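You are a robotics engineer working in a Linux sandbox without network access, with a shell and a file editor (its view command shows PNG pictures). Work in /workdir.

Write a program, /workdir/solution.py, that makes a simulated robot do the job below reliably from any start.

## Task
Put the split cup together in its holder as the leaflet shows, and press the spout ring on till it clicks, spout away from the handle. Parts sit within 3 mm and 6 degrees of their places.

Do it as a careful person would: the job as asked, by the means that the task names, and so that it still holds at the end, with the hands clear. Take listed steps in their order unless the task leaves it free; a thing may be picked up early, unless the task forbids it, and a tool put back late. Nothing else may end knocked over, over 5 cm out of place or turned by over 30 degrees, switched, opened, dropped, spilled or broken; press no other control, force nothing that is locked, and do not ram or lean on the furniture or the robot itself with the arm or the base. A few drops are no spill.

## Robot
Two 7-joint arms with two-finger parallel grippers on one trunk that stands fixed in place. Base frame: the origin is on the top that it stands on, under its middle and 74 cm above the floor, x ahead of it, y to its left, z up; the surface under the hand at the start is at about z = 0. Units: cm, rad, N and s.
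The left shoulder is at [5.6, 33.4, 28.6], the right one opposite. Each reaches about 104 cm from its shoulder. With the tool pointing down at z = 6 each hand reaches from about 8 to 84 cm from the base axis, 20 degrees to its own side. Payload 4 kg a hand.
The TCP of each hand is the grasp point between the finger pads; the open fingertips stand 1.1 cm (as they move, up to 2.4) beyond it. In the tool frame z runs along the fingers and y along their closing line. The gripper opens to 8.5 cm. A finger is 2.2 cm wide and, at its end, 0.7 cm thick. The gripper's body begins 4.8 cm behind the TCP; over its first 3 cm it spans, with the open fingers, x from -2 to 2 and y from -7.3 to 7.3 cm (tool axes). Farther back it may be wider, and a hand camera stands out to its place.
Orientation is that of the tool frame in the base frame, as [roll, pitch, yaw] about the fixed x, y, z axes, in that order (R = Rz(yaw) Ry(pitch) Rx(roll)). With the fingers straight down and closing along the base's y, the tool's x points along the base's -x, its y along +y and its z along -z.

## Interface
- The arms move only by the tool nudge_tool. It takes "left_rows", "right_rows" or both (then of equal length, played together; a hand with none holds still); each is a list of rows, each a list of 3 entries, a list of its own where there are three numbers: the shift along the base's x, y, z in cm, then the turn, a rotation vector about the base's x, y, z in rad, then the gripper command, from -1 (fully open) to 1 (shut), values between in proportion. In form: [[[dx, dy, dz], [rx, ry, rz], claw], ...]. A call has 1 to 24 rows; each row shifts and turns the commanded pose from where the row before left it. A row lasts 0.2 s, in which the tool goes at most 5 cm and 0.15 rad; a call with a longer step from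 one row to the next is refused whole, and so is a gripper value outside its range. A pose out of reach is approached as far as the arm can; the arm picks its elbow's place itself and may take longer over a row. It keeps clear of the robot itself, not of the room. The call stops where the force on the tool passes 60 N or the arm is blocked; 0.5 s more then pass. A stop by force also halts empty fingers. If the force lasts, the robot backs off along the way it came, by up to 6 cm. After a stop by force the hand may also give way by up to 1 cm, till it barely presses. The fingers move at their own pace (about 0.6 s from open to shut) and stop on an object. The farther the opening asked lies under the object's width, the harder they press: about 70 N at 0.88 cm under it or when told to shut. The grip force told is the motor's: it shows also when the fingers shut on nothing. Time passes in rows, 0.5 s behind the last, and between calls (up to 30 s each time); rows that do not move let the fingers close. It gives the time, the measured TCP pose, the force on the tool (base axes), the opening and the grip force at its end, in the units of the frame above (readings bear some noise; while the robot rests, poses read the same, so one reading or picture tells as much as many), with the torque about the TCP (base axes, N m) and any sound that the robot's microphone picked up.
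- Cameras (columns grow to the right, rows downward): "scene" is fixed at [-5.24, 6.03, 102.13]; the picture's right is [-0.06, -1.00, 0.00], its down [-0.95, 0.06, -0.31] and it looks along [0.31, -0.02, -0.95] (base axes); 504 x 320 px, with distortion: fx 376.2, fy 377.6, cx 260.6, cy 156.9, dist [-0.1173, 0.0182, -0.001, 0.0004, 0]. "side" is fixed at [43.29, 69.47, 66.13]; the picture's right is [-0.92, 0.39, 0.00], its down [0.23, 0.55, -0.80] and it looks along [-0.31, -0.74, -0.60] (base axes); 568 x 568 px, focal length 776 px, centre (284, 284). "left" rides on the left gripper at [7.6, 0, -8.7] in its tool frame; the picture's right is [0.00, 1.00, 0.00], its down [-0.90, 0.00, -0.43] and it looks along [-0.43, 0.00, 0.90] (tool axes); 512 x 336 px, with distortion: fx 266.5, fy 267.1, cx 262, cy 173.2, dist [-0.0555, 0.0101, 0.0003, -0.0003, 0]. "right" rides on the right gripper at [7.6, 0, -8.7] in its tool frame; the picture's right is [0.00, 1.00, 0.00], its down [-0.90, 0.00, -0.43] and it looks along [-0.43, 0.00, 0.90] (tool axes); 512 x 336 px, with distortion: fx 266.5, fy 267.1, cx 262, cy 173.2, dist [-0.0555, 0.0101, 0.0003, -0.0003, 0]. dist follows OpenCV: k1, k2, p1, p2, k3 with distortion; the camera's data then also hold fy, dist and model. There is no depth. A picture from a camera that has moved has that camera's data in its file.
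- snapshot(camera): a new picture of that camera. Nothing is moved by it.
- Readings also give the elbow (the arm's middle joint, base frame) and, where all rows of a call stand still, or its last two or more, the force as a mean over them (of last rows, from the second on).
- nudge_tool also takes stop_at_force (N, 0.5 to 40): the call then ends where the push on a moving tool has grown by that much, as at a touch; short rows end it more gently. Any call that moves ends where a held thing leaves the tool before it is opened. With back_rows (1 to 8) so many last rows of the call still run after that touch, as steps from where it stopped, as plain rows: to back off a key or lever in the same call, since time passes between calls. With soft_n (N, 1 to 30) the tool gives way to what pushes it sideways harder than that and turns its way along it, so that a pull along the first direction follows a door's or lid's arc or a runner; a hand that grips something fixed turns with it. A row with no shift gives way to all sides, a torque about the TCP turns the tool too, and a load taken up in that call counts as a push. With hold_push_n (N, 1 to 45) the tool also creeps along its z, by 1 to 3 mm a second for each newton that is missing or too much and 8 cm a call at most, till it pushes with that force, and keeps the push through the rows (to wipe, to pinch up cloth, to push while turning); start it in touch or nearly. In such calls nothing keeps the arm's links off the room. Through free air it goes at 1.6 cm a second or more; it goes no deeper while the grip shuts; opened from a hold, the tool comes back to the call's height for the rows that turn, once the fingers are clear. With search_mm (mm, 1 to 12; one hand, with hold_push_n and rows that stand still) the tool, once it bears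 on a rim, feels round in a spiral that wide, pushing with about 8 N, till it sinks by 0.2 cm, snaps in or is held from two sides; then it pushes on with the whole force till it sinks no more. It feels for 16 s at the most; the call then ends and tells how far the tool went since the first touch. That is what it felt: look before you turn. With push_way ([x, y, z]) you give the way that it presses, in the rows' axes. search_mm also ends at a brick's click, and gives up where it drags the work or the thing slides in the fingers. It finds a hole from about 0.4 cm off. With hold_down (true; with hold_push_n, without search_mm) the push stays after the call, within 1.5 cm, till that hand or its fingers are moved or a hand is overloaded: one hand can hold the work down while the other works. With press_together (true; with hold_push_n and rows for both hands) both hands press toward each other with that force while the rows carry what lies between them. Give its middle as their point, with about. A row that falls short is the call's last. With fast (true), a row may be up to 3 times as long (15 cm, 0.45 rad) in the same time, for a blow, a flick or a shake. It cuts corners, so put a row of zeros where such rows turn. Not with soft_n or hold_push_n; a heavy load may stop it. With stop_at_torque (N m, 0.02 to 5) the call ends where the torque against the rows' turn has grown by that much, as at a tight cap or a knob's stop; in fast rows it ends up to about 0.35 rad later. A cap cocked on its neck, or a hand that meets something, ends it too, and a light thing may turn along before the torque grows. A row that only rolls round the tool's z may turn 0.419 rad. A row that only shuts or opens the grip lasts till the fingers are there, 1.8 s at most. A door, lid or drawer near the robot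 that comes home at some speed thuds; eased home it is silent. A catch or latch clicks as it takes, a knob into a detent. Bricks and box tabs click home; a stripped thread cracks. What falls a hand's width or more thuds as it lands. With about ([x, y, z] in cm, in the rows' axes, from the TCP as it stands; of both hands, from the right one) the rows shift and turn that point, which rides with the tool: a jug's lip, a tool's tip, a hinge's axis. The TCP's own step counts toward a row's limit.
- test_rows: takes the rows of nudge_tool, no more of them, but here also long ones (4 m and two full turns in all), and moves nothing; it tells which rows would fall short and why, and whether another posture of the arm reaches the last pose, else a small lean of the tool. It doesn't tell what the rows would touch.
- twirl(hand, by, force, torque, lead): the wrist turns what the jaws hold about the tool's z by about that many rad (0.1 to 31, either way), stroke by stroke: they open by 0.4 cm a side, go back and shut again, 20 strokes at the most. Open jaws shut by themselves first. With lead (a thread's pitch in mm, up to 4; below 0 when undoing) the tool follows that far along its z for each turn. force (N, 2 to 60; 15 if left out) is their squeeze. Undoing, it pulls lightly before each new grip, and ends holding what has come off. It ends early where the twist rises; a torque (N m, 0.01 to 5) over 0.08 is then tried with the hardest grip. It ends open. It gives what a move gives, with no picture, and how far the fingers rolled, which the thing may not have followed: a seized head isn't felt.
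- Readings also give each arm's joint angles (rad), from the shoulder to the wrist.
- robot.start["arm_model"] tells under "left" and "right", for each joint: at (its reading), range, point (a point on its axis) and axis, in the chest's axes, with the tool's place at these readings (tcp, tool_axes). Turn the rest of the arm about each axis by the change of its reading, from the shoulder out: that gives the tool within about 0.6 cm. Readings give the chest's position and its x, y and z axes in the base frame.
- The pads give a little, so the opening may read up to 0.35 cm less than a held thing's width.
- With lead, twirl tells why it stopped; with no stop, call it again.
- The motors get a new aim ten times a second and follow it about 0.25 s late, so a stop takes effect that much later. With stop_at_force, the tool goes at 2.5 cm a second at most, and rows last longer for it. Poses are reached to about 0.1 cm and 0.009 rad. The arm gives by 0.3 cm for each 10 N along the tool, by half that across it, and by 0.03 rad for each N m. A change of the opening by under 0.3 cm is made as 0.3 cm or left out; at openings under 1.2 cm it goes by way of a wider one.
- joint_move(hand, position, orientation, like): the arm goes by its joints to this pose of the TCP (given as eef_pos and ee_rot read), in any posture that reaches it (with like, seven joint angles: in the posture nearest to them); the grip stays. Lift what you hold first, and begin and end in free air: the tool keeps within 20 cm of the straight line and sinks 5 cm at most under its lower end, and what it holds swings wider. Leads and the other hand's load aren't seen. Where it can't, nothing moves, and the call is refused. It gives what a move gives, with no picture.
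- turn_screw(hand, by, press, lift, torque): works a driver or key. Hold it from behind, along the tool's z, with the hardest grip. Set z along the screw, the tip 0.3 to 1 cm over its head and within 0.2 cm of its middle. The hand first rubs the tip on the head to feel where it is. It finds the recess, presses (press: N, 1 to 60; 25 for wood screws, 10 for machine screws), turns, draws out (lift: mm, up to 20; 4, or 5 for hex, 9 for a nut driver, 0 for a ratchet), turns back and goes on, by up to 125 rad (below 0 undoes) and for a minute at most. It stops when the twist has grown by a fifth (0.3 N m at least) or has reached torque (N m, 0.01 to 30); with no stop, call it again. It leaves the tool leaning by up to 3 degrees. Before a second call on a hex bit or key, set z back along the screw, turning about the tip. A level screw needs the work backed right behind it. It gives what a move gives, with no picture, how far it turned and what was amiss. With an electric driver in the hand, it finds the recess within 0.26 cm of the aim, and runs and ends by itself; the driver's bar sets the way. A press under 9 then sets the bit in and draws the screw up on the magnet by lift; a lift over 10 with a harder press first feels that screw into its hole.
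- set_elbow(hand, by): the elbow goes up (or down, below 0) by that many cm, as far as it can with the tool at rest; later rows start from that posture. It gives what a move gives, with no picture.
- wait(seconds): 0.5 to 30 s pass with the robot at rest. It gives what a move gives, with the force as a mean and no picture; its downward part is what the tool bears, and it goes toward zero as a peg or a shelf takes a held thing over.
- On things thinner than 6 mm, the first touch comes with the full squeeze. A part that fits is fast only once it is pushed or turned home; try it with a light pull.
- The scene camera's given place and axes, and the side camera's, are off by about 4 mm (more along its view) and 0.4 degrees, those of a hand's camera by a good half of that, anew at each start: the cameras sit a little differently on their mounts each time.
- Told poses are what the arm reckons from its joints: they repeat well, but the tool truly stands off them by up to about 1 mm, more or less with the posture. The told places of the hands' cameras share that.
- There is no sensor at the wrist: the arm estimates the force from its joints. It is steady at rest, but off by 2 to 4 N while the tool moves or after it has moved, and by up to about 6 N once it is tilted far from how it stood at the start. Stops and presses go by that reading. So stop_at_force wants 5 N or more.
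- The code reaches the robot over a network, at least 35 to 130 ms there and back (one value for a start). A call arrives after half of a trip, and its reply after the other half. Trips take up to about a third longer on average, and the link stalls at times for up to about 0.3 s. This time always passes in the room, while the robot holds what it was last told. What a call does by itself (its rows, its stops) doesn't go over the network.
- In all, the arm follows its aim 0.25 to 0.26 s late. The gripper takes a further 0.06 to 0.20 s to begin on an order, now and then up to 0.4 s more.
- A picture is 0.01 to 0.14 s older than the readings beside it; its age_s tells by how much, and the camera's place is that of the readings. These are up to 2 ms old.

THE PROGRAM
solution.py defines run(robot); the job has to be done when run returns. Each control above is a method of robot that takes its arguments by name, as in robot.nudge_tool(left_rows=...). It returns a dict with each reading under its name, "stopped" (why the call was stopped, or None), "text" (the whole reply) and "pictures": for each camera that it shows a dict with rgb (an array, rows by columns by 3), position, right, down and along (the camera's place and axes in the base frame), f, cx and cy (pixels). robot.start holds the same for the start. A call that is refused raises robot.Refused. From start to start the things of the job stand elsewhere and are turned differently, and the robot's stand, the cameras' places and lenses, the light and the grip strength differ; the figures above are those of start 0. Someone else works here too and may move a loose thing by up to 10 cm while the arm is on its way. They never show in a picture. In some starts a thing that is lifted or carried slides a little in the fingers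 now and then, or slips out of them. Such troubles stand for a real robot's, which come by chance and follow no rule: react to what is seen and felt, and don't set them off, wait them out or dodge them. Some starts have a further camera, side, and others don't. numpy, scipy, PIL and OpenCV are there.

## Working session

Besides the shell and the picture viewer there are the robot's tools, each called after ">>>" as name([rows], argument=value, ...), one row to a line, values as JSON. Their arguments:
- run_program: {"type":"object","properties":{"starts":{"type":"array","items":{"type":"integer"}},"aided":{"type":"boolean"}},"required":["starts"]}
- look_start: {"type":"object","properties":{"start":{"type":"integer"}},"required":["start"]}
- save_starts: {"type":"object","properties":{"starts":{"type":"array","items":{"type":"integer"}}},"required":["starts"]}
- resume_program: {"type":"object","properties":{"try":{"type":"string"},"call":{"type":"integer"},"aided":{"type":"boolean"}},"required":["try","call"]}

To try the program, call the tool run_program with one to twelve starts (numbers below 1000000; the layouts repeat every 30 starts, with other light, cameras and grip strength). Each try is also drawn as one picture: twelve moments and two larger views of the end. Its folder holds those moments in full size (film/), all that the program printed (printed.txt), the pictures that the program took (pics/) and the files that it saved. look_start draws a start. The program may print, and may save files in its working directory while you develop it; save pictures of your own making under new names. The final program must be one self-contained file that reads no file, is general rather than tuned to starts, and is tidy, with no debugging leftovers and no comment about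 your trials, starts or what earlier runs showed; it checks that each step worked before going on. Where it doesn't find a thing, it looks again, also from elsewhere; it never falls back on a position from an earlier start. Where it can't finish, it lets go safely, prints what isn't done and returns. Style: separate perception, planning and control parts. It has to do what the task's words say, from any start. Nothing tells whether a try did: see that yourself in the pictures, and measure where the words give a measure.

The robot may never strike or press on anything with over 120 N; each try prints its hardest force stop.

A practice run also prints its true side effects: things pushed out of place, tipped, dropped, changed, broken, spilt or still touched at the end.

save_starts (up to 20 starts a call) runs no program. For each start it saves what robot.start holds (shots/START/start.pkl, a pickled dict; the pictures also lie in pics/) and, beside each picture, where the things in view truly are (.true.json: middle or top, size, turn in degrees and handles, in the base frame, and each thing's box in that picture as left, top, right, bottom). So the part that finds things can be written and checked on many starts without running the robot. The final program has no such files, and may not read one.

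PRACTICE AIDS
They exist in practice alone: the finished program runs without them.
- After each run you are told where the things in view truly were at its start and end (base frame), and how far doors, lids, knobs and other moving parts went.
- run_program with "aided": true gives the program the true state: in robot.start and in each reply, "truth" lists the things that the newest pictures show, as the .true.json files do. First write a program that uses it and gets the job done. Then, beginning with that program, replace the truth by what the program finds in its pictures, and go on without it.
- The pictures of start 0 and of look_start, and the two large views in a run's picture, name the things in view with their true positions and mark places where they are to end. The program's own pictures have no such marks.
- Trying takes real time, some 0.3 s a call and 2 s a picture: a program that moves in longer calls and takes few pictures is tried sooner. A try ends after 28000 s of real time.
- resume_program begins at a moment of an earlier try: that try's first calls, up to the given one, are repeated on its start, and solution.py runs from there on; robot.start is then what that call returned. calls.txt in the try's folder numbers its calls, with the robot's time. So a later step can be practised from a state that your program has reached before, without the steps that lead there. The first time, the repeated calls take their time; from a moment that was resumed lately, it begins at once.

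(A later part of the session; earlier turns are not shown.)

```bash
cd /workdir; grep -v "snapshot" runs/007_start6/printed.txt | sed -e 's/"[a-z]* joints allow[^"]*"//' -e "s/{'stop_at_force': /sf/" | cut -c1-260 | head -120
```

```text
   #1 t0.8 left n1 d[0.   0.   0.66] g-1.00  -> [42.78, 45.83, 37.99] [3.142, 0.0, 3.141] F[-0.3, -0.3, -0.1] T[0.01, 0.07, -0.1] w8.51 j7 -2.669 []
   #2 t2.0 right n3 d[0.   0.   7.99] g-1.00  -> [37.5, 3.32, 38.06] [-3.141, 0.0, -3.141] F[2.1, 0.3, -0.8] T[-0.19, 0.17, -0.12] w8.51 j7 2.304 []
   #4 t7.5 left n24 d[-18.04 -20.96   0.03] g-1.00  -> [24.73, 24.93, 38.06] [-3.14, -0.195, 0.127] F[-0.3, -0.1, 0.0] T[0.07, 0.01, -0.01] w8.51 j7 -0.857 []
   #5 t8.2 left n1 d[-0.73 -0.93 -0.06] g-1.00  -> [24.03, 24.04, 37.94] [3.14, -0.2, 0.002] F[1.1, 1.4, -0.2] T[-0.14, 0.16, -0.11] w8.51 j7 -0.777 []
   #8 t13.8 right n24 d[-12.94 -26.23  -0.02] g-1.00  -> [24.54, -22.83, 37.99] [-3.134, -0.19, 0.122] F[1.4, -0.3, 0.8] T[-0.05, 0.33, 0.1] w8.51 j7 -0.531 []
   #9 t14.5 right n1 d[-0.54 -1.17  0.01] g-1.00  -> [23.96, -24.02, 38.0] [3.135, -0.204, 0.0] F[1.1, -0.5, 0.6] T[0.06, 0.22, 0.27] w8.51 j7 -0.648 []
   #12 t16.4 right n5 d[  4.04 -17.98  -6.  ] g-1.00  -> [27.98, -42.06, 32.02] [3.138, 0.004, 0.006] F[0.4, 0.3, -1.3] T[-0.12, 0.05, 0.04] w8.51 j7 0.089 []
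   #14 t21.5 left n22 d[  0.94 -19.05 -17.94] g-1.00  -> [24.89, 4.91, 19.86] [-3.14, 0.002, -2.843] F[-1.2, 1.6, -1.1] T[-0.34, -0.06, 0.29] w8.51 j7 2.018 []
   #17 t24.8 left n13 d[0.11 0.09 0.14] g-1.00  -> [25.05, 5.05, 20.03] [3.142, 0.0, -1.262] F[-0.7, 0.9, 0.4] T[0.07, -0.06, 0.12] w8.51 j7 0.557 []
   #20 t27.6 left n10 d[-0.05 -0.05 -0.03] g-1.00  -> [25.03, 5.03, 20.09] [3.138, -0.002, 0.0] F[-1.2, 0.3, -0.6] T[-0.22, -0.28, 0.1] w8.51 j7 -0.539 []
CAL left [24.99  4.93  0.    0.    0.    0.3 ] [ 0.18 -0.06 -0.23 -0.04  0.08 -0.02] [0.99 0.93 0.99 0.98 1.   0.9 ]
   #22 t29.4 left n1 d[0. 0. 0.] g0.01  -> [25.03, 5.03, 20.08] [3.138, -0.002, -0.003] F[-1.2, 0.3, -0.5] T[-0.23, -0.28, 0.1] w4.17 j7 -0.538 []
   #24 t31.6 left n7 d[ 1.77 24.47  0.93] g0.01  -> [26.75, 29.57, 20.9] [3.138, 0.007, 0.065] F[0.9, -0.1, -1.0] T[-0.05, -0.03, -0.02] w4.17 j7 -0.834 []
REFIT yellow [26.71 29.39  0.6  -0.01 -0.03  2.87] [-0.092 -0.101 -0.005 -0.    -0.001 -0.02 ] [0.721] [80] [0.074 0.033 0.049 0.003 0.01  0.009]
   #26 t32.9 left n3 d[-0.04 -0.17 -6.4 ] g0.01  -> [26.76, 29.32, 14.57] [-3.133, -0.002, 0.058] F[-0.5, -0.7, 1.4] T[-0.03, -0.04, 0.27] w4.17 j7 -0.806 []
REFIT yellow [26.64 29.44  0.58 -0.02  0.42  4.48] [-0.071  0.046 -0.015  0.     0.008  0.028] [0.632] [72] [0.057 0.033 0.046 0.003 0.008 0.01 ]
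   #28 t35.0 left n4 d[-0.04  0.12 -3.28] g0.01 sf10} -> [26.68, 29.42, 11.27] [3.141, 0.005, 0.075] F[-0.5, 1.2, 0.2] T[-0.12, 0.04, 0.17] w4.17 j7 -0.937 []
   #29 t35.8 left n1 d[ 0.04  0.02 -0.28] g0.01  -> [26.85, 29.48, 11.03] [3.141, 0.004, 0.075] F[0.7, 0.5, 0.4] T[-0.19, 0.19, 0.17] w4.17 j7 -0.833 []
   #30 t36.5 left n1 d[-0.13 -0.04 -0.04] g0.01  -> [26.66, 29.4, 11.01] [-3.138, 0.013, 0.075] F[-0.9, -0.7, -0.4] T[-0.02, -0.08, 0.07] w4.17 j7 -0.693 []
   #31 t37.5 left n1 d[0. 0. 0.] g1.00  -> [26.67, 29.41, 11.0] [-3.138, 0.012, 0.084] F[0.3, -0.7, -0.3] T[-0.01, 0.08, 0.11] w2.41 j7 -0.702 []
   #32 t38.8 left n3 d[0. 0. 3.] g1.00  -> [26.63, 29.46, 13.95] [-3.138, 0.012, 0.084] F[0.2, -1.0, -1.4] T[0.09, 0.02, 0.06] w2.41 j7 -0.443 []
   #34 t42.5 left n12 d[ -1.7  -24.56   8.97] g1.00  -> [24.87, 4.91, 22.91] [3.138, 0.005, 0.011] F[-0.4, 0.9, -0.3] T[-0.03, -0.05, 0.18] w2.41 j7 -0.206 []
AIM [-0.05 -0.13 12.37 -0.02 -0.44 -0.58] x [ 0.008 -0.008 -0.003 -0.001  0.    -0.    -0.041  0.115  0.122  0.006  0.008  0.01 ] [0.95 0.84 0.9 ] [114  88 129] [0.014 0.013 0.044 0.002 0.002 0.002 0.022 0.026 0.034 0.004 0.003 0.006]
   #36 t43.9 left n2 d[ 0.13  0.13 -2.57] g1.00  -> [25.04, 5.01, 20.3] [-3.141, 0.007, 0.017] F[0.0, 1.0, -0.6] T[-0.38, -0.27, 0.06] w2.41 j7 -0.175 []
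AIM [ 0.09  0.03  9.79  0.28 -0.36 -0.25] x [ 0.008  0.01  -0.01  -0.    -0.     0.    -0.017 -0.013 -0.018  0.002  0.001 -0.001] [0.99 0.66 0.85] [119  59 122] [0.012 0.013 0.042 0.002 0.002 0.002 0.022 0.028 0.034 0.004 0.003 0.006]
   #38 t45.1 left n1 d[-0.02  0.02 -0.84] g1.00  -> [25.01, 4.99, 19.48] [3.138, 0.019, 0.02] F[1.3, 0.7, 0.4] T[-0.27, 0.06, 0.06] w2.41 j7 -0.157 []
AIM [-0.05 -0.03  8.97  0.12  0.35 -0.23] x [ 0.009  0.008  0.003 -0.001  0.     0.     0.027  0.001 -0.012  0.001 -0.001  0.003] [1.   0.57 0.87] [124  51 125] [0.012 0.012 0.04  0.002 0.002 0.002 0.022 0.027 0.034 0.005 0.003 0.006]
   #40 t46.3 left n1 d[-0.02  0.05 -0.12] g1.00  -> [24.99, 5.01, 19.39] [3.133, 0.01, 0.028] F[-0.9, -1.0, 0.5] T[-0.01, -0.23, 0.04] w2.41 j7 -0.162 []
   #41 t47.1 left n1 d[ 0.    0.03 -0.03] g1.00  -> [25.01, 5.13, 19.39] [3.133, 0.01, 0.026] F[-1.1, -0.2, 0.1] T[-0.14, -0.31, 0.01] w2.41 j7 -0.161 []
   #42 t47.8 left n1 d[-0.02 -0.09 -0.03] g1.00  -> [24.97, 5.01, 19.36] [3.136, 0.019, 0.017] F[-1.0, 1.3, -1.3] T[-0.35, -0.28, 0.14] w2.41 j7 -0.155 []
OFF [-0.09 -0.03  8.85  0.    0.35 -0.4 ]
   #43 t50.0 left n8 d[ 0.02  0.03 -1.15] g1.00 sf6} -> [25.0, 5.0, 18.21] [3.138, 0.017, 0.028] F[-0.5, 0.7, 0.3] T[-0.36, -0.19, 0.12] w2.41 j7 -0.131 []
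ENTRY None [-0.04 -0.02  7.7   0.12  0.24  0.23]
   #44 t53.2 left n13 d[-0.01  0.04 -6.3 ] g1.00 sf12} -> [24.95, 5.02, 11.99] [3.141, 0.007, 0.026] F[-0.5, -0.7, 1.7] T[-0.13, -0.12, 0.26] w2.41 j7 -0.028 []
   #45 t55.9 left n11 d[ 0.04  0.02 -1.08] g1.00 sf6} -> [24.97, 4.97, 11.34] [3.136, 0.012, 0.024] F[0.9, 0.7, -0.3] T[-0.24, 0.13, 0.35] w2.41 j7 -0.002 [, "stopped in row 11 (left hand): the force on the tool changed by as much as was asked; the commanded p
DOWN stopped in row 11 (left hand): the force on the tool changed by as much as was asked; the commanded pose now lies on the row's line, as far along as the tool got [-0.01 -0.06  0.83  0.01 -0.05  0.  ]
   #46 t56.9 left n1 d[0. 0. 0.] g0.11  -> [24.97, 4.96, 11.34] [3.136, 0.012, 0.024] F[0.8, 0.7, -0.7] T[-0.26, 0.1, 0.36] w3.81 j7 -0.002 []
   #47 t58.0 left n3 d[0. 0. 8.] g0.11  -> [24.97, 4.99, 19.34] [3.134, 0.009, 0.024] F[0.2, -0.4, -1.7] T[-0.06, -0.13, -0.09] w3.81 j7 -0.164 []
   #49 t59.2 left n1 d[0. 0. 0.] g0.01  -> [24.98, 5.01, 19.32] [3.136, 0.01, 0.026] F[-0.1, 0.3, -1.2] T[-0.14, -0.19, -0.09] w4.2 j7 -0.164 []
   #51 t62.0 left n7 d[-1.38 24.29  1.69] g0.01  -> [23.59, 29.33, 21.03] [3.135, 0.002, 0.066] F[-0.4, 0.0, 0.1] T[-0.18, -0.12, 0.01] w4.2 j7 0.335 []
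REFIT pink [23.39 29.23  0.58 -0.01  1.05  4.58] [-0.219 -0.05  -0.018  0.     0.018  0.01 ] [0.887] [94] [0.068 0.031 0.048 0.003 0.011 0.01 ]
   #53 t63.7 left n3 d[-0.01 -0.09 -6.54] g0.01  -> [23.67, 29.18, 14.5] [-3.14, 0.023, 0.073] F[-1.2, 1.5, 0.2] T[-0.41, -0.13, 0.11] w4.2 j7 -0.014 []
REFIT pink [23.35 29.22  0.56 -0.05  2.03  3.96] [-0.04  -0.009 -0.027  0.     0.017 -0.011] [0.855] [94] [0.056 0.021 0.045 0.003 0.009 0.005]
   #55 t67.3 left n4 d[ 0.04  0.06 -3.24] g0.01 sf10} -> [23.88, 29.18, 13.04] [-3.136, 0.032, 0.073] F[-0.6, 0.9, 0.5] T[-0.33, -0.17, 0.13] w4.2 j7 -0.173 ['left hand out of reach, approached as far as the arm can: row 3 (row 3: joint 1, 4 at its end (1 is a
   #56 t68.0 left n3 d[-0.17  0.06 -2.08] g0.01  -> [23.88, 29.26, 12.82] [-3.136, 0.032, 0.075] F[-2.2, -0.4, 0.6] T[-0.06, -0.35, -0.03] w4.2 j7 -0.171 ['left hand out of reach, approached as far as the arm can: row 1 (row 1: joint 1, 4 at its end (1 is at t
   #57 t68.8 left n2 d[-0.17 -0.02 -1.86] g0.01  -> [23.88, 29.28, 12.7] [-3.136, 0.031, 0.073] F[-0.7, -0.1, 0.2] T[-0.09, -0.16, -0.09] w4.2 j7 -0.173 ['left hand out of reach, approached as far as the arm can: row 1 (row 1: joint 1, 4 at its end (1 is at th
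   #58 t70.5 left n1 d[0. 0. 0.] g1.00  -> [23.88, 29.28, 12.71] [-3.136, 0.031, 0.073] F[-0.6, 0.0, 0.1] T[-0.1, -0.15, -0.08] w0.0 j7 -0.173 []
   #59 t71.8 left n3 d[0. 0. 3.] g1.00  -> [23.93, 29.23, 15.74] [-3.136, 0.031, 0.075] F[-0.1, 1.2, -0.4] T[-0.27, -0.06, -0.03] w0.0 j7 -0.138 []
   #61 t75.2 left n12 d[  2.66 -24.27   8.93] g1.00  -> [26.59, 4.88, 24.67] [-3.135, 0.0, 0.007] F[0.2, 0.4, -0.6] T[-0.16, 0.03, 0.0] w0.0 j7 -0.515 []
AIM [ 1.37 -0.07 12.51  0.05  0.17 -0.21] x [ 0.055  0.009 -0.006  0.001  0.001  0.002  0.     0.     0.     0.     0.     0.   ] [0.96 0.85 0.  ] [110  73   0] [0.017 0.015 0.052 0.002 0.002 0.003 0.2   0.08  0.3   0.015 0.06  0.06 ]
   #63 t76.5 left n2 d[ 0.09  0.08 -2.71] g1.00  -> [26.67, 5.03, 21.97] [-3.137, -0.002, 0.013] F[-0.2, 0.2, -0.5] T[-0.26, -0.18, 0.16] w0.0 j7 -0.469 []
AIM [ 1.54  0.07  9.81 -0.06  0.11  0.18] x [ 0.004 -0.009 -0.003  0.     0.001  0.001  0.     0.     0.     0.     0.     0.   ] [0.95 0.47 0.  ] [114  34   0] [0.016 0.015 0.049 0.002 0.002 0.003 0.2   0.08  0.3   0.015 0.06  0.06 ]
   #65 t77.7 left n1 d[-0.06 -0.08 -0.86] g1.00  -> [26.66, 4.92, 21.05] [-3.137, -0.002, 0.013] F[-0.2, -0.5, 0.4] T[-0.2, -0.11, 0.11] w0.0 j7 -0.456 []
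   #66 t79.2 left n1 d[-0.05  0.03  0.06] g1.00  -> [26.58, 4.98, 21.17] [-3.137, -0.002, 0.013] F[-0.7, -0.9, 1.9] T[-0.1, -0.16, 0.02] w0.0 j7 -0.459 []
   #67 t79.9 left n1 d[ 0.03 -0.03 -0.06] g1.00  -> [26.56, 4.9, 21.05] [-3.136, -0.002, 0.003] F[-0.2, 0.0, 0.0] T[-0.18, 0.0, 0.09] w0.0 j7 -0.452 []
AIM [ 1.44 -0.05  8.89  0.02  0.1  -0.38] x [-0.006 -0.007 -0.003  0.     0.001  0.     0.     0.     0.     0.     0.     0.   ] [0.95 0.6  0.  ] [116  43   0] [0.015 0.015 0.046 0.002 0.002 0.002 0.2   0.08  0.3   0.015 0.06  0.06 ]
   #69 t81.1 left n1 d[ 0.04  0.06 -0.04] g1.00  -> [26.59, 4.95, 21.06] [-3.134, -0.01, 0.012] F[1.1, 0.3, 0.0] T[-0.24, 0.11, 0.02] w0.0 j7 -0.466 []
   #70 t81.9 left n1 d[ 0.01  0.01 -0.05] g1.00  -> [26.6, 4.95, 20.95] [-3.138, -0.007, 0.012] F[0.0, 2.5, -1.4] T[-0.65, -0.01, 0.03] w0.0 j7 -0.461 []
   #71 t82.7 left n1 d[-0.    0.01  0.06] g1.00  -> [26.59, 4.95, 21.04] [-3.138, 0.002, 0.004] F[0.2, 0.5, 0.0] T[-0.29, -0.03, 0.04] w0.0 j7 -0.447 []
OFF [ 1.42 -0.02  8.88 -0.09  0.33 -0.32]
   #72 t84.8 left n8 d[ 0.01  0.01 -1.18] g1.00 sf6} -> [26.61, 5.01, 19.84] [-3.135, -0.005, 0.012] F[-1.4, 0.6, -0.3] T[-0.26, -0.27, 0.19] w0.0 j7 -0.438 []
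ENTRY None [ 1.53  0.07  7.68  0.08 -0.07  0.14]
   #73 t88.0 left n13 d[-0.02 -0.05 -6.28] g1.00 sf12} -> [26.62, 4.99, 13.55] [-3.133, -0.005, 0.012] F[-0.5, 1.7, 1.6] T[-0.29, -0.04, 0.19] w0.0 j7 -0.297 []
   #74 t90.6 left n10 d[-0.03 -0.03 -0.99] g1.00 sf6} -> [26.61, 4.99, 12.55] [-3.141, -0.002, 0.012] F[-1.7, -0.7, -0.5] T[0.09, -0.36, 0.24] w0.0 j7 -0.265 []
DOWN None [ 1.49 -0.02  0.39 -0.27  0.1   0.14]
   #75 t91.7 left n1 d[0. 0. 0.] g0.11  -> [26.6, 5.02, 12.59] [-3.14, -0.002, 0.007] F[-0.1, 0.9, -0.9] T[-0.15, -0.09, 0.17] w3.81 j7 -0.262 []
   #76 t92.9 left n3 d[0. 0. 8.] g0.11  -> [26.61, 5.09, 20.65] [3.14, -0.002, 0.005] F[0.0, 1.1, -0.4] T[-0.39, -0.12, 0.08] w3.81 j7 -0.443 []
   #78 t94.0 left n1 d[0. 0. 0.] g0.01  -> [26.62, 5.09, 20.62] [-3.142, -0.002, 0.005] F[0.1, 1.5, -1.0] T[-0.47, -0.12, 0.07] w4.2 j7 -0.442 []
   #80 t96.5 left n7 d[ 3.38 24.61  0.39] g0.01  -> [29.92, 29.71, 20.96] [-3.141, 0.002, 0.068] F[-1.1, 0.3, 0.2] T[-0.22, -0.39, 0.07] w4.2 j7 0.031 []
REFIT pink [29.88 29.69  0.59  0.02  0.19  5.39] [-0.124  0.001 -0.01   0.001  0.003  0.024] [0.84] [89] [0.059 0.029 0.048 0.003 0.008 0.009]
   #82 t97.9 left n3 d[-0.01 -0.02 -6.46] g0.01  -> [29.96, 29.61, 14.52] [-3.14, 0.002, 0.1] F[0.3, 0.8, 0.1] T[-0.45, 0.03, 0.19] w4.2 j7 -0.482 []
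REFIT pink [29.88 29.62  0.57  0.03  0.47  4.5 ] [ 0.001 -0.07  -0.019  0.     0.005 -0.016] [0.909] [100] [0.052 0.026 0.044 0.003 0.008 0.008]
   #84 t100.0 left n4 d[ 0.01  0.01 -3.24] g0.01 sf10} -> [29.95, 29.54, 11.26] [-3.14, 0.008, 0.081] F[-0.9, 0.6, 0.1] T[-0.27, -0.23, 0.17] w4.2 j7 -0.672 []
   #85 t100.7 left n1 d[ 0.02  0.08 -0.28] g0.01  -> [29.91, 29.67, 11.03] [-3.14, 0.009, 0.072] F[0.1, 0.4, 1.1] T[-0.25, 0.02, 0.06] w4.2 j7 -0.674 []
   #86 t101.5 left n1 d[ 0.06 -0.05 -0.05] g0.01  -> [30.0, 29.65, 11.06] [-3.14, 0.009, 0.08] F[0.2, 0.4, 0.0] T[-0.25, 0.09, 0.0] w4.2 j7 -0.682 []
   #87 t102.6 left n1 d[0. 0. 0.] g1.00  -> [30.0, 29.66, 11.04] [-3.14, 0.009, 0.08] F[1.1, -0.1, -1.5] T[-0.19, 0.17, 0.05] w2.41 j7 -0.684 []
   #88 t103.8 left n3 d[0. 0. 3.] g1.00  -> [30.05, 29.65, 14.0] [-3.14, 0.009, 0.08] F[-0.1, 0.1, 0.2] T[-0.1, -0.01, 0.07] w2.41 j7 -0.525 []
   #90 t107.0 left n12 d[ -6.53 -24.69   8.97] g1.00  -> [23.43, 4.99, 22.91] [3.142, 0.002, 0.009] F[0.4, -1.1, -1.5] T[0.1, 0.09, 0.11] w2.41 j7 -0.36 []
AIM [-1.66  0.06 12.41  0.13 -0.38 -0.39] x [ 0.005  0.007 -0.001  0.001  0.001  0.001 -0.105  0.002  0.026  0.004  0.007  0.008] [0.96 0.91 0.91] [129 114 124] [0.014 0.012 0.036 0.002 0.002 0.002 0.023 0.027 0.035 0.004 0.003 0.007]
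   #92 t108.4 left n2 d[ 0.23 -0.03 -2.62] g1.00  -> [23.72, 4.96, 20.34] [3.135, 0.007, 0.017] F[0.6, -0.7, 0.5] T[-0.01, 0.14, 0.16] w2.41 j7 -0.316 []
AIM [-1.4  -0.04  9.86 -0.23 -0.15  0.17] x [ 0.     0.007  0.027  0.001  0.     0.    -0.006  0.005 -0.044  0.001  0.002 -0.002] [1.   0.84 0.9 ] [127  92 123] [0.013 0.011 0.035 0.002 0.002 0.002 0.023 0.027 0.033 0.004 0.003 0.006]
   #94 t109.5 left n1 d[-0.07 -0.   -0.91] g1.00  -> [23.6, 4.98, 19.46] [-3.14, 0.012, 0.009] F[-0.1, -0.2, 0.0] T[-0.01, -0.04, 0.19] w2.41 j7 -0.286 []
   #95 t110.3 left n1 d[ 0.05 -0.02 -0.03] g1.00  -> [23.65, 4.94, 19.41] [3.138, 0.003, 0.018] F[-0.1, 0.6, 1.0] T[-0.15, -0.08, 0.12] w2.41 j7 -0.293 []
   #96 t111.1 left n1 d[-0.    0.02  0.02] g1.00  -> [23.7, 4.92, 19.41] [3.142, 0.012, 0.009] F[0.0, 0.6, -0.2] T[-0.17, -0.07, 0.14] w2.41 j7 -0.284 []
AIM [-1.48 -0.    8.94  0.27  0.12 -0.27] x [ 0.025  0.01  -0.017  0.001  0.001  0.001  0.023  0.008  0.038  0.002 -0.    -0.001] [1.   0.79 0.92] [127  85 126] [0.013 0.011 0.035 0.002 0.002 0.002 0.023 0.027 0.035 0.004 0.003 0.007]
   #98 t112.3 left n1 d[-0.04  0.05 -0.09] g1.00  -> [23.57, 5.01, 19.31] [3.135, 0.016, 0.018] F[0.0, -0.1, 0.2] T[-0.03, -0.16, 0.09] w2.41 j7 -0.284 []
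   #99 t113.0 left n1 d[ 0.09 -0.04  0.01] g1.00  -> [23.64, 4.91, 19.31] [3.138, 0.003, 0.009] F[0.3, 1.0, 0.3] T[-0.17, -0.07, 0.14] w2.41 j7 -0.286 []
   #100 t113.8 left n1 d[0.02 0.06 0.01] g1.00  -> [23.7, 5.04, 19.4] [3.129, 0.009, 0.018] F[0.8, -0.3, -0.9] T[-0.07, 0.01, 0.07] w2.41 j7 -0.284 []
OFF [-1.45 -0.02  8.93 -0.47 -0.06  0.26]
   #101 t116.2 left n9 d[-0.04 -0.07 -1.23] g1.00 sf6} -> [23.72, 4.95, 18.09] [-3.14, 0.014, 0.011] F[-0.3, 2.0, -0.3] T[-0.41, -0.05, 0.23] w2.41 j7 -0.262 []
ENTRY None [-1.48  0.04  7.62  0.34  0.23 -0.15]
   #102 t119.3 left n13 d[-0.07  0.03 -6.22] g1.00 sf12} -> [23.67, 4.97, 11.88] [3.136, 0.009, 0.014] F[-0.3, -0.5, -0.7] T[0.13, -0.08, 0.16] w2.41 j7 -0.122 []
   #103 t121.8 left n11 d[-0.02  0.01 -1.01] g1.00 sf6} -> [23.61, 4.92, 11.28] [3.136, 0.009, 0.014] F[-1.1, 0.5, 0.4] T[0.03, -0.14, 0.14] w2.41 j7 -0.112 [, "stopped in row 10 (left hand): the force on the tool changed by as much as was asked; the commanded
DOWN stopped in row 10 (left hand): the force on the tool changed by as much as was asked; the commanded pose now lies on the row's line, as far along as the tool got [-1.53 -0.08  0.81 -0.07 -0.06  0.02]
   #104 t122.8 left n1 d[0. 0. 0.] g0.11  -> [23.61, 4.92, 11.28] [3.136, 0.009, 0.014] F[-0.8, 0.7, -0.3] T[-0.03, -0.12, 0.14] w3.81 j7 -0.112 []
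   #105 t124.0 left n3 d[0. 0. 8.] g0.11  -> [23.63, 4.99, 19.33] [3.135, 0.009, 0.014] F[0.3, 0.8, 1.7] T[-0.29, 0.06, 0.0] w3.81 j7 -0.291 []
   #107 t125.0 left n1 d[0. 0. 0.] g0.01  -> [23.61, 4.96, 19.31] [3.136, 0.009, 0.014] F[0.2, 1.2, 0.3] T[-0.32, 0.09, 0.01] w4.2 j7 -0.291 []
   #109 t129.5 left n7 d[-6.41 23.94  1.7 ] g0.01  -> [17.14, 28.9, 20.92] [-3.142, 0.004, 0.071] F[-0.2, -1.3, 0.5] T[0.03, -0.14, 0.32] w4.2 j7 -0.888 []
REFIT blue [17.16 28.85  0.59  0.01  0.13  5.17] [-0.041 -0.048 -0.009  0.     0.002  0.02 ] [0.847] [83] [0.076 0.028 0.049 0.003 0.009 0.012]
   #111 t131.1 left n3 d[ 0.05 -0.05 -6.42] g0.01  -> [17.19, 28.85, 18.98] [-3.138, 0.005, 0.072] F[-1.3, -0.4, 0.1] T[-0.05, -0.23, 0.37] w4.2 j7 -0.649 ['left hand out of reach, approached as far as the arm can: row 2 (row 2: joint 4 at its end (1 is at the
REFIT blue [17.14 28.82  0.58  0.02  0.22  5.82] [-0.029 -0.023 -0.01   0.     0.001  0.011] [0.84] [84] [0.073 0.026 0.048 0.003 0.009 0.011]
   #113 t132.1 left n8 d[-0.01 -0.03 -7.69] g0.01 sf10} -> [17.25, 28.82, 18.92] [-3.138, 0.005, 0.07] F[-1.3, 1.0, -0.5] T[-0.27, -0.22, 0.29] w4.2 j7 -0.585 ['left hand out of reach, approached as far as the arm can: row 1 (row 1: joint 4 at its end (1 is at
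   #114 t132.9 left n8 d[-0.07  0.   -7.93] g0.01  -> [17.28, 28.82, 18.79] [-3.136, 0.005, 0.078] F[0.7, -0.3, 0.3] T[-0.07, 0.03, 0.32] w4.2 j7 -0.532 ['left hand out of reach, approached as far as the arm can: row 1 (row 1: joint 4 at its end (1 is at the s
   #115 t133.7 left n8 d[-0.1  0.  -7.8] g0.01  -> [17.27, 28.79, 18.7] [-3.137, 0.007, 0.08] F[-0.5, 1.1, 0.9] T[-0.24, -0.17, 0.24] w4.2 j7 -0.482 ['left hand out of reach, approached as far as the arm can: row 1 (row 1: joint 4 at its end (1 is at the shoul
   #116 t135.3 left n1 d[0. 0. 0.] g1.00  -> [17.28, 28.78, 18.7] [-3.137, 0.005, 0.079] F[-0.5, 1.2, 0.7] T[-0.24, -0.16, 0.25] w0.0 j7 -0.482 []
   #117 t136.5 left n3 d[0. 0. 3.] g1.00  -> [17.28, 28.78, 21.68] [-3.139, 0.005, 0.08] F[-0.5, 0.2, -0.7] T[-0.1, -0.19, 0.03] w0.0 j7 -0.483 []
   #119 t139.8 left n12 d[ 10.78 -23.88   8.94] g1.00  -> [28.2, 4.95, 30.58] [-3.138, 0.005, -0.02] F[0.9, 1.0, 0.1] T[-0.48, 0.11, 0.24] w0.0 j7 -0.939 []
AIM [ 3.04  0.09 12.48 -0.07  0.14 -0.15] x [ 0.019 -0.038 -0.015  0.001  0.001 -0.     0.     0.     0.     0.     0.     0.   ] [0.99 0.97 0.  ] [158 136   0] [0.021 0.015 0.045 0.002 0.002 0.003 0.2   0.08  0.3   0.015 0.06  0.06 ]
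   #121 t141.1 left n2 d[-0.09 -0.11 -2.68] g1.00  -> [28.06, 4.81, 27.94] [-3.14, 0.007, -0.019] F[-0.1, -0.4, 0.6] T[-0.04, -0.07, 0.27] w0.0 j7 -0.953 []
AIM [ 2.87 -0.09  9.85 -0.21  0.25 -0.09] x [ 0.015 -0.025 -0.027  0.001  0.001 -0.     0.     0.     0.     0.     0.     0.   ] [1.   0.97 0.  ] [162 136   0] [0.019 0.014 0.041 0.002 0.002 0.002 0.2   0.08  0.3   0.015 0.06  0.06 ]
   #123 t142.3 left n1 d[ 0.05  0.03 -0.9 ] g1.00  -> [28.06, 4.8, 27.02] [-3.131, 0.004, -0.02] F[0.8, 0.9, -0.2] T[-0.34, 0.03, 0.15] w0.0 j7 -0.969 []
   #124 t143.1 left n1 d[0.05 0.04 0.02] g1.00  -> [28.09, 4.91, 27.04] [-3.134, -0.007, -0.009] F[-1.2, -0.2, 0.2] T[-0.11, -0.28, 0.11] w0.0 j7 -0.977 []
   #125 t143.9 left n1 d[ 0.02 -0.07 -0.  ] g1.00  -> [28.07, 4.8, 27.04] [-3.14, 0.005, -0.019] F[-0.3, 0.6, 0.4] T[-0.2, -0.17, 0.06] w0.0 j7 -0.956 []
AIM [ 2.92 -0.11  8.94 -0.21  0.14 -0.11] x [ 0.011 -0.019 -0.017  0.001  0.001  0.     0.     0.     0.     0.     0.     0.   ] [0.99 0.97 0.  ] [161 128   0] [0.019 0.013 0.04  0.002 0.002 0.002 0.2   0.08  0.3   0.015 0.06  0.06 ]
   #127 t145.0 left n1 d[ 0.04  0.04 -0.09] g1.00  -> [28.23, 4.86, 27.03] [-3.14, 0.005, -0.017] F[0.8, 1.6, -1.3] T[-0.41, 0.01, 0.08] w0.0 j7 -0.953 []
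   #128 t145.8 left n1 d[-0.12 -0.02 -0.08] g1.00  -> [28.08, 4.8, 26.91] [-3.131, 0.002, -0.019] F[-0.1, 0.8, -1.0] T[-0.29, 0.03, 0.1] w0.0 j7 -0.969 []
   #129 t146.6 left n1 d[0.03 0.04 0.04] g1.00  -> [28.08, 4.82, 26.91] [-3.131, 0.002, -0.019] F[-0.6, 0.2, -0.9] T[-0.23, -0.02, 0.12] w0.0 j7 -0.967 []
OFF [ 2.99  0.07  8.81  0.3  -0.04 -0.11]
   #130 t148.8 left n8 d[ 0.02  0.03 -1.11] g1.00 sf6} -> [28.12, 4.87, 25.84] [-3.14, 0.007, -0.019] F[-0.6, 0.3, 0.5] T[-0.19, -0.04, 0.19] w0.0 j7 -0.96 []
ENTRY None [ 2.94 -0.04  7.74 -0.21  0.26 -0.11]
```

View /workdir/runs/007_start6/film.png

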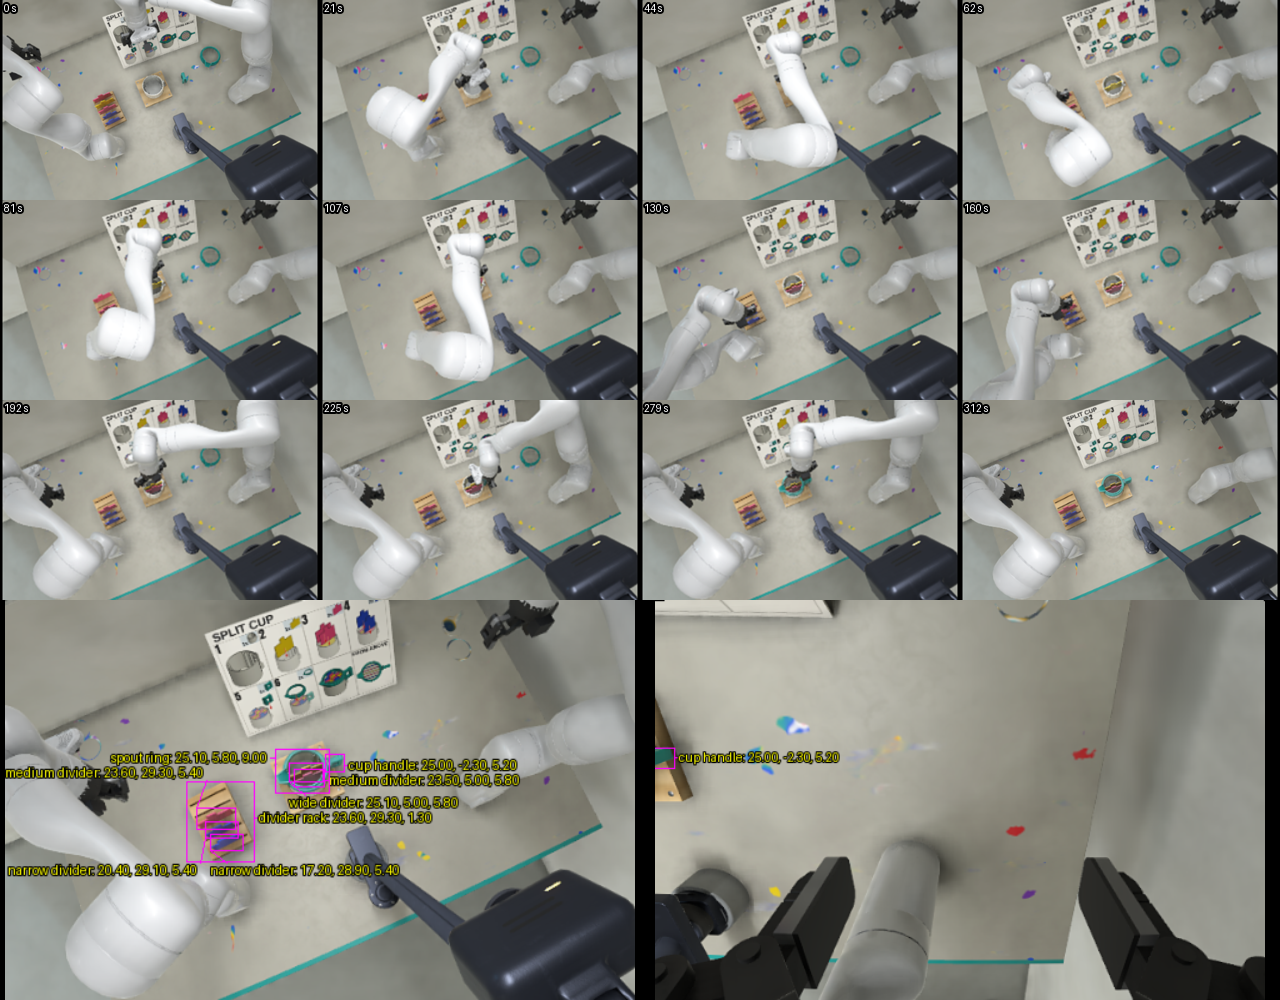

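```bash
cd /workdir; grep -n "out of reach" runs/007_start6/printed.txt | head -3 | cut -c150-700; grep -v "snapshot" runs/007_start6/printed.txt | sed -e 's/"[a-z]* joints allow[^"]*"//' -e "s/{'stop_at_force': /sf/" | awk '/CAL right/{p=1} p' | cut -c1-250 | head -70
```

```text
0.17, 0.13] w4.2 j7 -0.173 ['left hand out of reach, approached as far as the arm can: row 3 (row 3: joint 1, 4 at its end (1 is at the shoulder); short by 1.0 cm and 0.0 rad)', "left joints allow a turn about the tool's z of: [3.142, -2.793]"]
 -0.171 ['left hand out of reach, approached as far as the arm can: row 1 (row 1: joint 1, 4 at its end (1 is at the shoulder); short by 0.5 cm and 0.0 rad)', "left joints allow a turn about the tool's z of: [3.142, -2.793]"]
-0.173 ['left hand out of reach, approached as far as the arm can: row 1 (row 1: joint 1, 4 at its end (1 is at the shoulder); short by 0.9 cm and 0.0 rad)', "left joints allow a turn about the tool's z of: [3.142, -2.793]"]
CAL right [24.99  4.86  0.    0.    0.   -0.09] [ 0.03 -0.01  0.45 -0.28 -0.03 -0.01] [0.98 0.92 1.   0.93 0.97 0.88]
   #174 t201.1 right n1 d[0. 0. 0.] g0.06  -> [24.96, 5.04, 20.07] [-3.141, 0.0, 2.873] F[1.2, -0.6, -0.7] T[-0.06, 0.06, -0.04] w4.09 j7 1.492 []
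   #176 t202.8 right n5 d[ -0.26 -16.11  -4.97] g0.06  -> [24.73, -11.13, 15.09] [3.136, 0.002, 3.036] F[2.0, -0.1, 1.6] T[-0.14, 0.39, 0.07] w4.09 j7 1.909 []
REFIT teal [ 23.93 -11.07   0.     0.    -0.01 -95.75] [ 0.077 -0.061  0.     0.    -0.     0.004] [0.963] [129] [0.016 0.022 0.047 0.003 0.003 0.006]
   #178 t204.1 right n3 d[-0.1  -0.01 -6.49] g0.06  -> [24.56, -11.11, 8.63] [-3.138, -0.005, 3.044] F[1.5, -0.7, 0.9] T[-0.19, 0.11, 0.16] w4.09 j7 1.712 []
REFIT teal [ 23.93 -11.06  -0.01   0.    -0.02 -95.7 ] [-0.01  -0.003 -0.011  0.    -0.     0.001] [0.994] [307] [0.011 0.016 0.034 0.003 0.002 0.004]
   #180 t206.2 right n4 d[ 0.06 -0.02 -3.24] g0.06 sf10} -> [24.67, -11.08, 5.38] [-3.136, 0.002, 3.042] F[1.6, -0.6, 1.2] T[0.04, 0.16, 0.29] w4.09 j7 1.6 []
   #181 t206.9 right n1 d[-0.05 -0.05 -0.29] g0.06  -> [24.66, -11.09, 5.08] [3.14, 0.005, 3.042] F[1.9, -0.7, 1.6] T[-0.01, 0.24, 0.26] w4.09 j7 1.588 []
   #182 t208.1 right n1 d[0. 0. 0.] g1.00  -> [24.66, -11.09, 5.09] [3.138, 0.005, 3.042] F[1.9, -0.7, 1.8] T[0.02, 0.22, 0.27] w1.51 j7 1.588 []
   #184 t212.3 right n17 d[ 0.36  7.92 12.51] g1.00  -> [25.02, -3.21, 17.56] [3.14, 0.002, 1.569] F[0.4, -1.5, 1.2] T[-0.05, -0.13, 0.05] w1.51 j7 0.408 []
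AIM [   0.02   -7.28   12.52   -0.17    0.78 -179.74] x [-0.011 -0.034 -0.01   0.001  0.001 -0.001 -0.022  0.027 -0.03   0.     0.007 -0.004] [1.   0.94 0.97] [104 103 240] [0.01  0.016 0.027 0.002 0.001 0.002 0.014 0.022 0.03  0.002 0.005 0.008]
   #186 t213.9 right n3 d[-0.03  0.03 -3.71] g1.00  -> [24.92, -3.21, 13.86] [3.137, 0.009, 1.562] F[0.1, -0.6, 0.1] T[0.04, -0.13, 0.25] w1.51 j7 0.344 []
AIM [ -0.03  -7.3    8.81  -0.19  -0.24 179.88] x [ 0.01   0.001  0.022  0.001  0.001 -0.001  0.052  0.051 -0.028 -0.001  0.001 -0.001] [1.   0.57 0.97] [ 69  59 243] [0.013 0.017 0.031 0.002 0.002 0.002 0.014 0.021 0.031 0.002 0.005 0.008]
   #188 t215.1 right n1 d[ 0.04  0.01 -0.85] g1.00  -> [24.98, -3.16, 13.05] [3.137, 0.01, 1.562] F[-0.2, 0.3, -0.8] T[-0.07, -0.14, 0.31] w1.51 j7 0.333 []
   #189 t215.9 right n1 d[-0.02 -0.04 -0.04] g1.00  -> [25.01, -3.14, 12.94] [3.14, 0.016, 1.571] F[0.6, 0.7, -0.5] T[-0.14, 0.09, 0.38] w1.51 j7 0.339 []
   #190 t216.7 right n1 d[-0.05 -0.06  0.07] g1.00  -> [24.98, -3.28, 13.11] [3.138, 0.014, 1.561] F[1.2, 0.9, -0.6] T[-0.03, 0.18, 0.04] w1.51 j7 0.333 []
AIM [  0.01  -7.39   8.03  -0.06   0.06 179.89] x [-0.002 -0.027  0.016  0.001  0.    -0.    -0.027 -0.035  0.025  0.     0.001 -0.001] [1.   0.32 0.88] [ 67  32 218] [0.014 0.018 0.033 0.002 0.002 0.002 0.014 0.024 0.034 0.002 0.007 0.009]
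   #192 t217.9 right n1 d[-0.    0.09 -0.18] g1.00  -> [25.0, -3.16, 12.85] [3.138, 0.014, 1.561] F[0.8, 0.5, -0.7] T[-0.12, 0.03, 0.26] w1.51 j7 0.33 []
   #193 t218.7 right n1 d[-0.02 -0.03  0.08] g1.00  -> [24.98, -3.18, 12.95] [3.138, 0.014, 1.561] F[1.2, 0.3, -1.1] T[0.0, 0.15, 0.1] w1.51 j7 0.33 []
OFF [  0.01  -7.29   7.87  -0.06   0.06 179.89]
   #194 t220.8 right n8 d[-0.   -0.01 -1.17] g1.00 sf6} -> [25.0, -3.2, 11.74] [-3.137, 0.011, 1.569] F[1.0, -0.3, 0.9] T[-0.16, 0.12, 0.26] w1.48 j7 0.337 []
ENTRY None [  -0.02   -7.3     6.67   -0.67    0.21 -179.66]
   #195 t222.8 right n7 d[-0.02  0.01 -3.36] g1.00 sf12} -> [24.94, -3.21, 8.38] [3.135, 0.007, 1.56] F[1.7, -0.1, 1.0] T[-0.02, 0.2, 0.18] w1.48 j7 0.271 []
   #196 t225.2 right n11 d[ 0.04  0.02 -1.  ] g1.00 sf6} -> [24.95, -3.17, 7.87] [3.138, 0.014, 1.56] F[1.6, -1.5, 1.1] T[0.28, 0.05, 0.02] w1.48 j7 0.265 [, "stopped in row 9 (right hand): the force on the tool changed by as much as was asked; the c
DOWN stopped in row 9 (right hand): the force on the tool changed by as much as was asked; the commanded pose now lies on the row's line, as far along as the tool got [ -0.02  -7.29   2.79  -0.06   0.06 179.83]
   #197 t226.2 right n1 d[0. 0. 0.] g0.11  -> [24.95, -3.17, 7.86] [3.138, 0.014, 1.56] F[1.6, -1.4, 0.5] T[0.25, 0.02, 0.02] w3.81 j7 0.265 []
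   #198 t227.7 right n4 d[ 0.  0. 10.] g0.11  -> [24.93, -3.18, 17.89] [3.138, 0.012, 1.56] F[1.4, 0.3, 1.0] T[0.04, 0.0, 0.09] w3.81 j7 0.384 []
   #200 t228.7 right n1 d[0. 0. 0.] g0.48  -> [24.93, -3.18, 17.87] [3.138, 0.014, 1.561] F[1.5, 0.4, 1.0] T[0.03, 0.02, 0.08] w2.16 j7 0.384 []
   #202 t231.8 right n8 d[  8.13 -29.02  -3.98] g0.48  -> [33.14, -32.15, 13.94] [-3.14, -0.004, 0.825] F[1.0, -0.4, 0.1] T[-0.15, 0.31, 0.14] w2.21 j7 0.798 []
REFIT teal [  29.67  -29.22   -0.06    0.08   -0.   -132.77] [ 0.138 -0.035 -0.058  0.     0.001  0.004] [0.869] [226] [0.013 0.012 0.028 0.003 0.003 0.005]
   #204 t233.3 right n3 d[-0.19 -0.12 -6.6 ] g0.48  -> [32.93, -32.32, 7.27] [3.141, 0.006, 0.819] F[1.7, -2.2, -0.4] T[0.08, 0.04, 0.02] w2.16 j7 0.77 []
REFIT teal [  29.63  -29.19   -0.05    0.08    0.03 -132.65] [ 0.003 -0.044  0.003 -0.     0.     0.002] [0.776] [156] [0.011 0.01  0.02  0.003 0.003 0.005]
   #206 t235.5 right n4 d[-0.01  0.09 -3.13] g0.48 sf10} -> [32.97, -32.23, 4.18] [3.14, 0.0, 0.826] F[-0.4, -0.4, 0.7] T[-0.17, -0.1, 0.28] w2.16 j7 0.77 []
   #207 t237.0 right n1 d[-0.05 -0.   -0.34] g0.48  -> [32.86, -32.26, 3.85] [3.14, -0.002, 0.826] F[-0.5, -0.1, 0.4] T[-0.08, -0.03, 0.15] w2.21 j7 0.77 []
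   #208 t238.0 right n1 d[0. 0. 0.] g1.00  -> [32.91, -32.31, 3.84] [3.141, -0.01, 0.825] F[-0.1, -0.7, 0.5] T[0.0, 0.02, -0.1] w0.45 j7 0.782 []
   #210 t242.1 right n17 d[-7.99 32.65 12.55] g1.00  -> [24.8, 0.36, 16.38] [3.14, -0.002, 0.002] F[1.4, -0.4, 0.1] T[-0.13, -0.09, 0.0] w0.45 j7 -1.147 []
AIM [  -0.3    -0.09   12.62   -0.63   -0.51 -177.99] x [-0.023  0.021 -0.077  0.     0.     0.001 -0.01   0.08  -0.078 -0.004 -0.001 -0.031] [1.   0.48 0.74] [ 90  43 104] [0.012 0.016 0.032 0.002 0.002 0.002 0.028 0.018 0.067 0.006 0.005 0.005]
   #212 t243.7 right n2 d[ 0.12  0.07 -2.84] g1.00  -> [24.95, 0.4, 13.5] [-3.14, -0.014, -0.033] F[1.7, 0.2, 0.1] T[-0.13, 0.13, 0.17] w0.45 j7 -1.203 []
AIM [   0.07   -0.08    9.78    0.18   -0.19 -179.98] x [-0.072  0.011 -0.05  -0.     0.     0.001 -0.024  0.042 -0.057 -0.    -0.003  0.   ] [1.   0.   0.73] [ 89   0 103] [0.012 0.017 0.04  0.002 0.002 0.002 0.03  0.019 0.072 0.006 0.006 0.006]
   #214 t245.0 right n1 d[-0.06  0.07 -0.84] g1.00  -> [24.93, 0.53, 12.73] [-3.135, -0.005, -0.033] F[1.9, -0.1, 0.6] T[-0.18, 0.21, 0.06] w0.45 j7 -1.194 []
   #215 t245.8 right n1 d[-0.04 -0.06 -0.07] g1.00  -> [24.88, 0.41, 12.58] [-3.138, -0.014, -0.033] F[2.5, -0.8, 1.5] T[-0.04, 0.36, -0.03] w0.45 j7 -1.208 []
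   #216 t246.5 right n1 d[0.01 0.06 0.08] g1.00  -> [24.93, 0.48, 12.7] [-3.138, -0.014, -0.033] F[2.5, -1.5, 0.8] T[0.1, 0.23, 0.02] w0.45 j7 -1.208 []
AIM [  0.04   0.01   8.96  -0.03   0.29 179.87] x [-0.05   0.04  -0.048 -0.     0.     0.001  0.004 -0.029  0.009 -0.003 -0.002  0.003] [1.   0.   0.73] [ 88   0 102] [0.012 0.018 0.038 0.002 0.002 0.002 0.027 0.021 0.075 0.006 0.006 0.005]
   #218 t247.9 right n1 d[-0.03 -0.02 -0.13] g1.00  -> [24.91, 0.45, 12.55] [-3.138, -0.014, -0.033] F[2.5, -1.4, 0.8] T[-0.13, 0.29, 0.19] w0.45 j7 -1.208 []
OFF [  0.02  -0.02   8.81  -0.03   0.29 179.87]
   #219 t250.4 right n8 d[-0.01  0.01 -1.13] g1.00 sf6} -> [24.83, 0.46, 11.71] [-3.131, -0.018, -0.031] F[3.2, -1.2, 2.7] T[0.15, 0.32, 0.14] w0.45 j7 -1.215 [, "stopped in row 8 (right hand): the force on the tool changed by as much as was asked; t
ENTRY stopped in row 8 (right hand): the force on the tool changed by as much as was asked; the commanded pose now lies on the row's line, as far along as the tool got [ -0.05   0.01   8.01  -0.41  -0.33 179.99]
   #221 t251.3 right n1 d[0.07 0.   0.96] g1.00  -> [24.93, 0.47, 12.67] [-3.135, -0.007, -0.033] F[2.0, -0.9, 1.4] T[0.13, 0.14, 0.01] w0.45 j7 -1.196 []
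   #222 t252.1 right n1 d[-0.03 -0.01  0.  ] g1.00  -> [24.89, 0.47, 12.63] [-3.131, -0.018, -0.025] F[2.1, -1.2, 1.0] T[0.1, 0.33, 0.06] w0.45 j7 -1.201 []
   #223 t252.9 right n1 d[ 0.01 -0.01  0.04] g1.00  -> [24.89, 0.48, 12.72] [-3.14, -0.014, -0.031] F[2.6, -0.4, 0.7] T[-0.01, 0.37, 0.1] w0.45 j7 -1.21 []
AIM [  0.02  -0.02   8.94  -0.2    0.74 179.96] x [-0.057  0.017 -0.049 -0.     0.     0.     0.013  0.038  0.019 -0.003  0.002  0.001] [1.   0.   0.69] [88  0 96] [0.012 0.017 0.038 0.002 0.002 0.002 0.028 0.019 0.071 0.006 0.006 0.005]
   #225 t254.2 right n1 d[-0.01 -0.01 -0.13] g1.00  -> [24.91, 0.45, 12.6] [-3.129, -0.01, -0.033] F[2.1, -0.3, 0.3] T[0.05, 0.3, 0.04] w0.45 j7 -1.196 []
OFF [  0.03  -0.01   8.87   0.13  -0.26 179.86]
   #226 t256.7 right n8 d[-0.03  0.02 -1.16] g1.00 sf6} -> [24.9, 0.46, 11.72] [-3.129, -0.01, -0.032] F[1.4, -0.2, 1.1] T[-0.17, 0.16, 0.1] w0.45 j7 -1.199 [, "stopped in row 8 (right hand): the force on the tool changed by as much as was asked; the
ENTRY stopped in row 8 (right hand): the force on the tool changed by as much as was asked; the commanded pose now lies on the row's line, as far along as the tool got [  0.02  -0.     7.99   0.13  -0.26 179.91]
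   #228 t257.7 right n1 d[-0.02  0.01  0.97] g1.00  -> [24.91, 0.41, 12.67] [-3.136, -0.007, -0.031] F[2.9, 0.1, -1.3] T[-0.05, 0.21, -0.03] w0.45 j7 -1.196 []
   #229 t258.4 right n1 d[-0.03  0.06  0.02] g1.00  -> [24.85, 0.52, 12.69] [-3.131, -0.019, -0.032] F[3.1, -0.4, -0.8] T[-0.05, 0.21, -0.01] w0.45 j7 -1.211 []
   #230 t259.2 right n1 d[ 0.03 -0.05 -0.  ] g1.00  -> [24.89, 0.5, 12.7] [-3.13, -0.01, -0.023] F[3.1, 0.3, -1.4] T[-0.29, 0.31, 0.06] w0.45 j7 -1.189 []
AIM [  -0.05    0.06    8.96    0.04    0.44 -179.39] x [-0.069  0.017 -0.054 -0.     0.     0.    -0.021 -0.018  0.024  0.003  0.002 -0.003] [1.   0.   0.69] [88  0 97] [0.012 0.017 0.038 0.002 0.002 0.002 0.029 0.021 0.076 0.006 0.006 0.006]
   #232 t260.6 right n1 d[ 0.01  0.03 -0.09] g1.00  -> [24.86, 0.49, 12.56] [-3.138, -0.007, -0.031] F[2.9, -0.3, -1.0] T[-0.07, 0.3, 0.12] w0.45 j7 -1.199 []
   #233 t261.3 right n1 d[0.04 0.04 0.05] g1.00  -> [24.92, 0.57, 12.58] [-3.131, -0.01, -0.039] F[2.8, -0.8, -0.5] T[0.11, 0.28, 0.22] w0.45 j7 -1.204 []
   #234 t262.1 right n1 d[-0.02 -0.04  0.03] g1.00  -> [24.88, 0.44, 12.72] [-3.14, -0.007, -0.039] F[1.9, -0.4, -0.7] T[-0.06, 0.13, 0.03] w0.45 j7 -1.204 []
OFF [ -0.    -0.11   8.94   0.26   0.45 179.69]
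   #235 t264.6 right n9 d[ 0.01  0.09 -1.26] g1.00 sf6} -> [24.89, 0.55, 11.74] [-3.133, -0.011, -0.029] F[1.1, 0.0, 2.9] T[0.04, 0.13, 0.17] w0.45 j7 -1.201 [, "stopped in row 9 (right hand): the force on the tool changed by as much as was asked; th
ENTRY stopped in row 9 (right hand): the force on the tool changed by as much as was asked; the commanded pose now lies on the row's line, as far along as the tool got [  -0.02    0.03    7.99    0.12    0.16 -179.73]
   #237 t265.5 right n1 d[ 0.01 -0.02  0.97] g1.00  -> [24.94, 0.55, 12.69] [-3.131, -0.011, -0.029] F[-0.1, 0.0, 0.3] T[-0.22, -0.26, 0.01] w0.45 j7 -1.196 []
   #238 t266.2 right n1 d[-0.04 -0.02  0.02] g1.00  -> [24.93, 0.54, 12.65] [3.142, -0.007, -0.036] F[-0.7, -0.9, 0.6] T[-0.05, -0.25, 0.1] w0.45 j7 -1.203 []
   #239 t267.0 right n1 d[-0.03 -0.01  0.06] g1.00  -> [24.84, 0.48, 12.73] [-3.133, -0.01, -0.037] F[0.1, -2.3, 0.7] T[0.32, -0.14, 0.31] w0.45 j7 -1.203 []
AIM [ -0.01   0.02   9.     0.28   0.17 179.77] x [-0.063  0.    -0.058 -0.     0.    -0.     0.035  0.014 -0.033 -0.004 -0.003  0.001] [1.   0.   0.67] [88  0 94] [0.012 0.017 0.038 0.002 0.002 0.002 0.031 0.023 0.084 0.007 0.006 0.007]
   #241 t268.4 right n1 d[ 0.02 -0.1  -0.16] g1.00  -> [24.83, 0.4, 12.55] [-3.135, -0.01, -0.037] F[0.4, -1.7, 1.4] T[0.24, -0.03, 0.12] w0.45 j7 -1.203 []
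```

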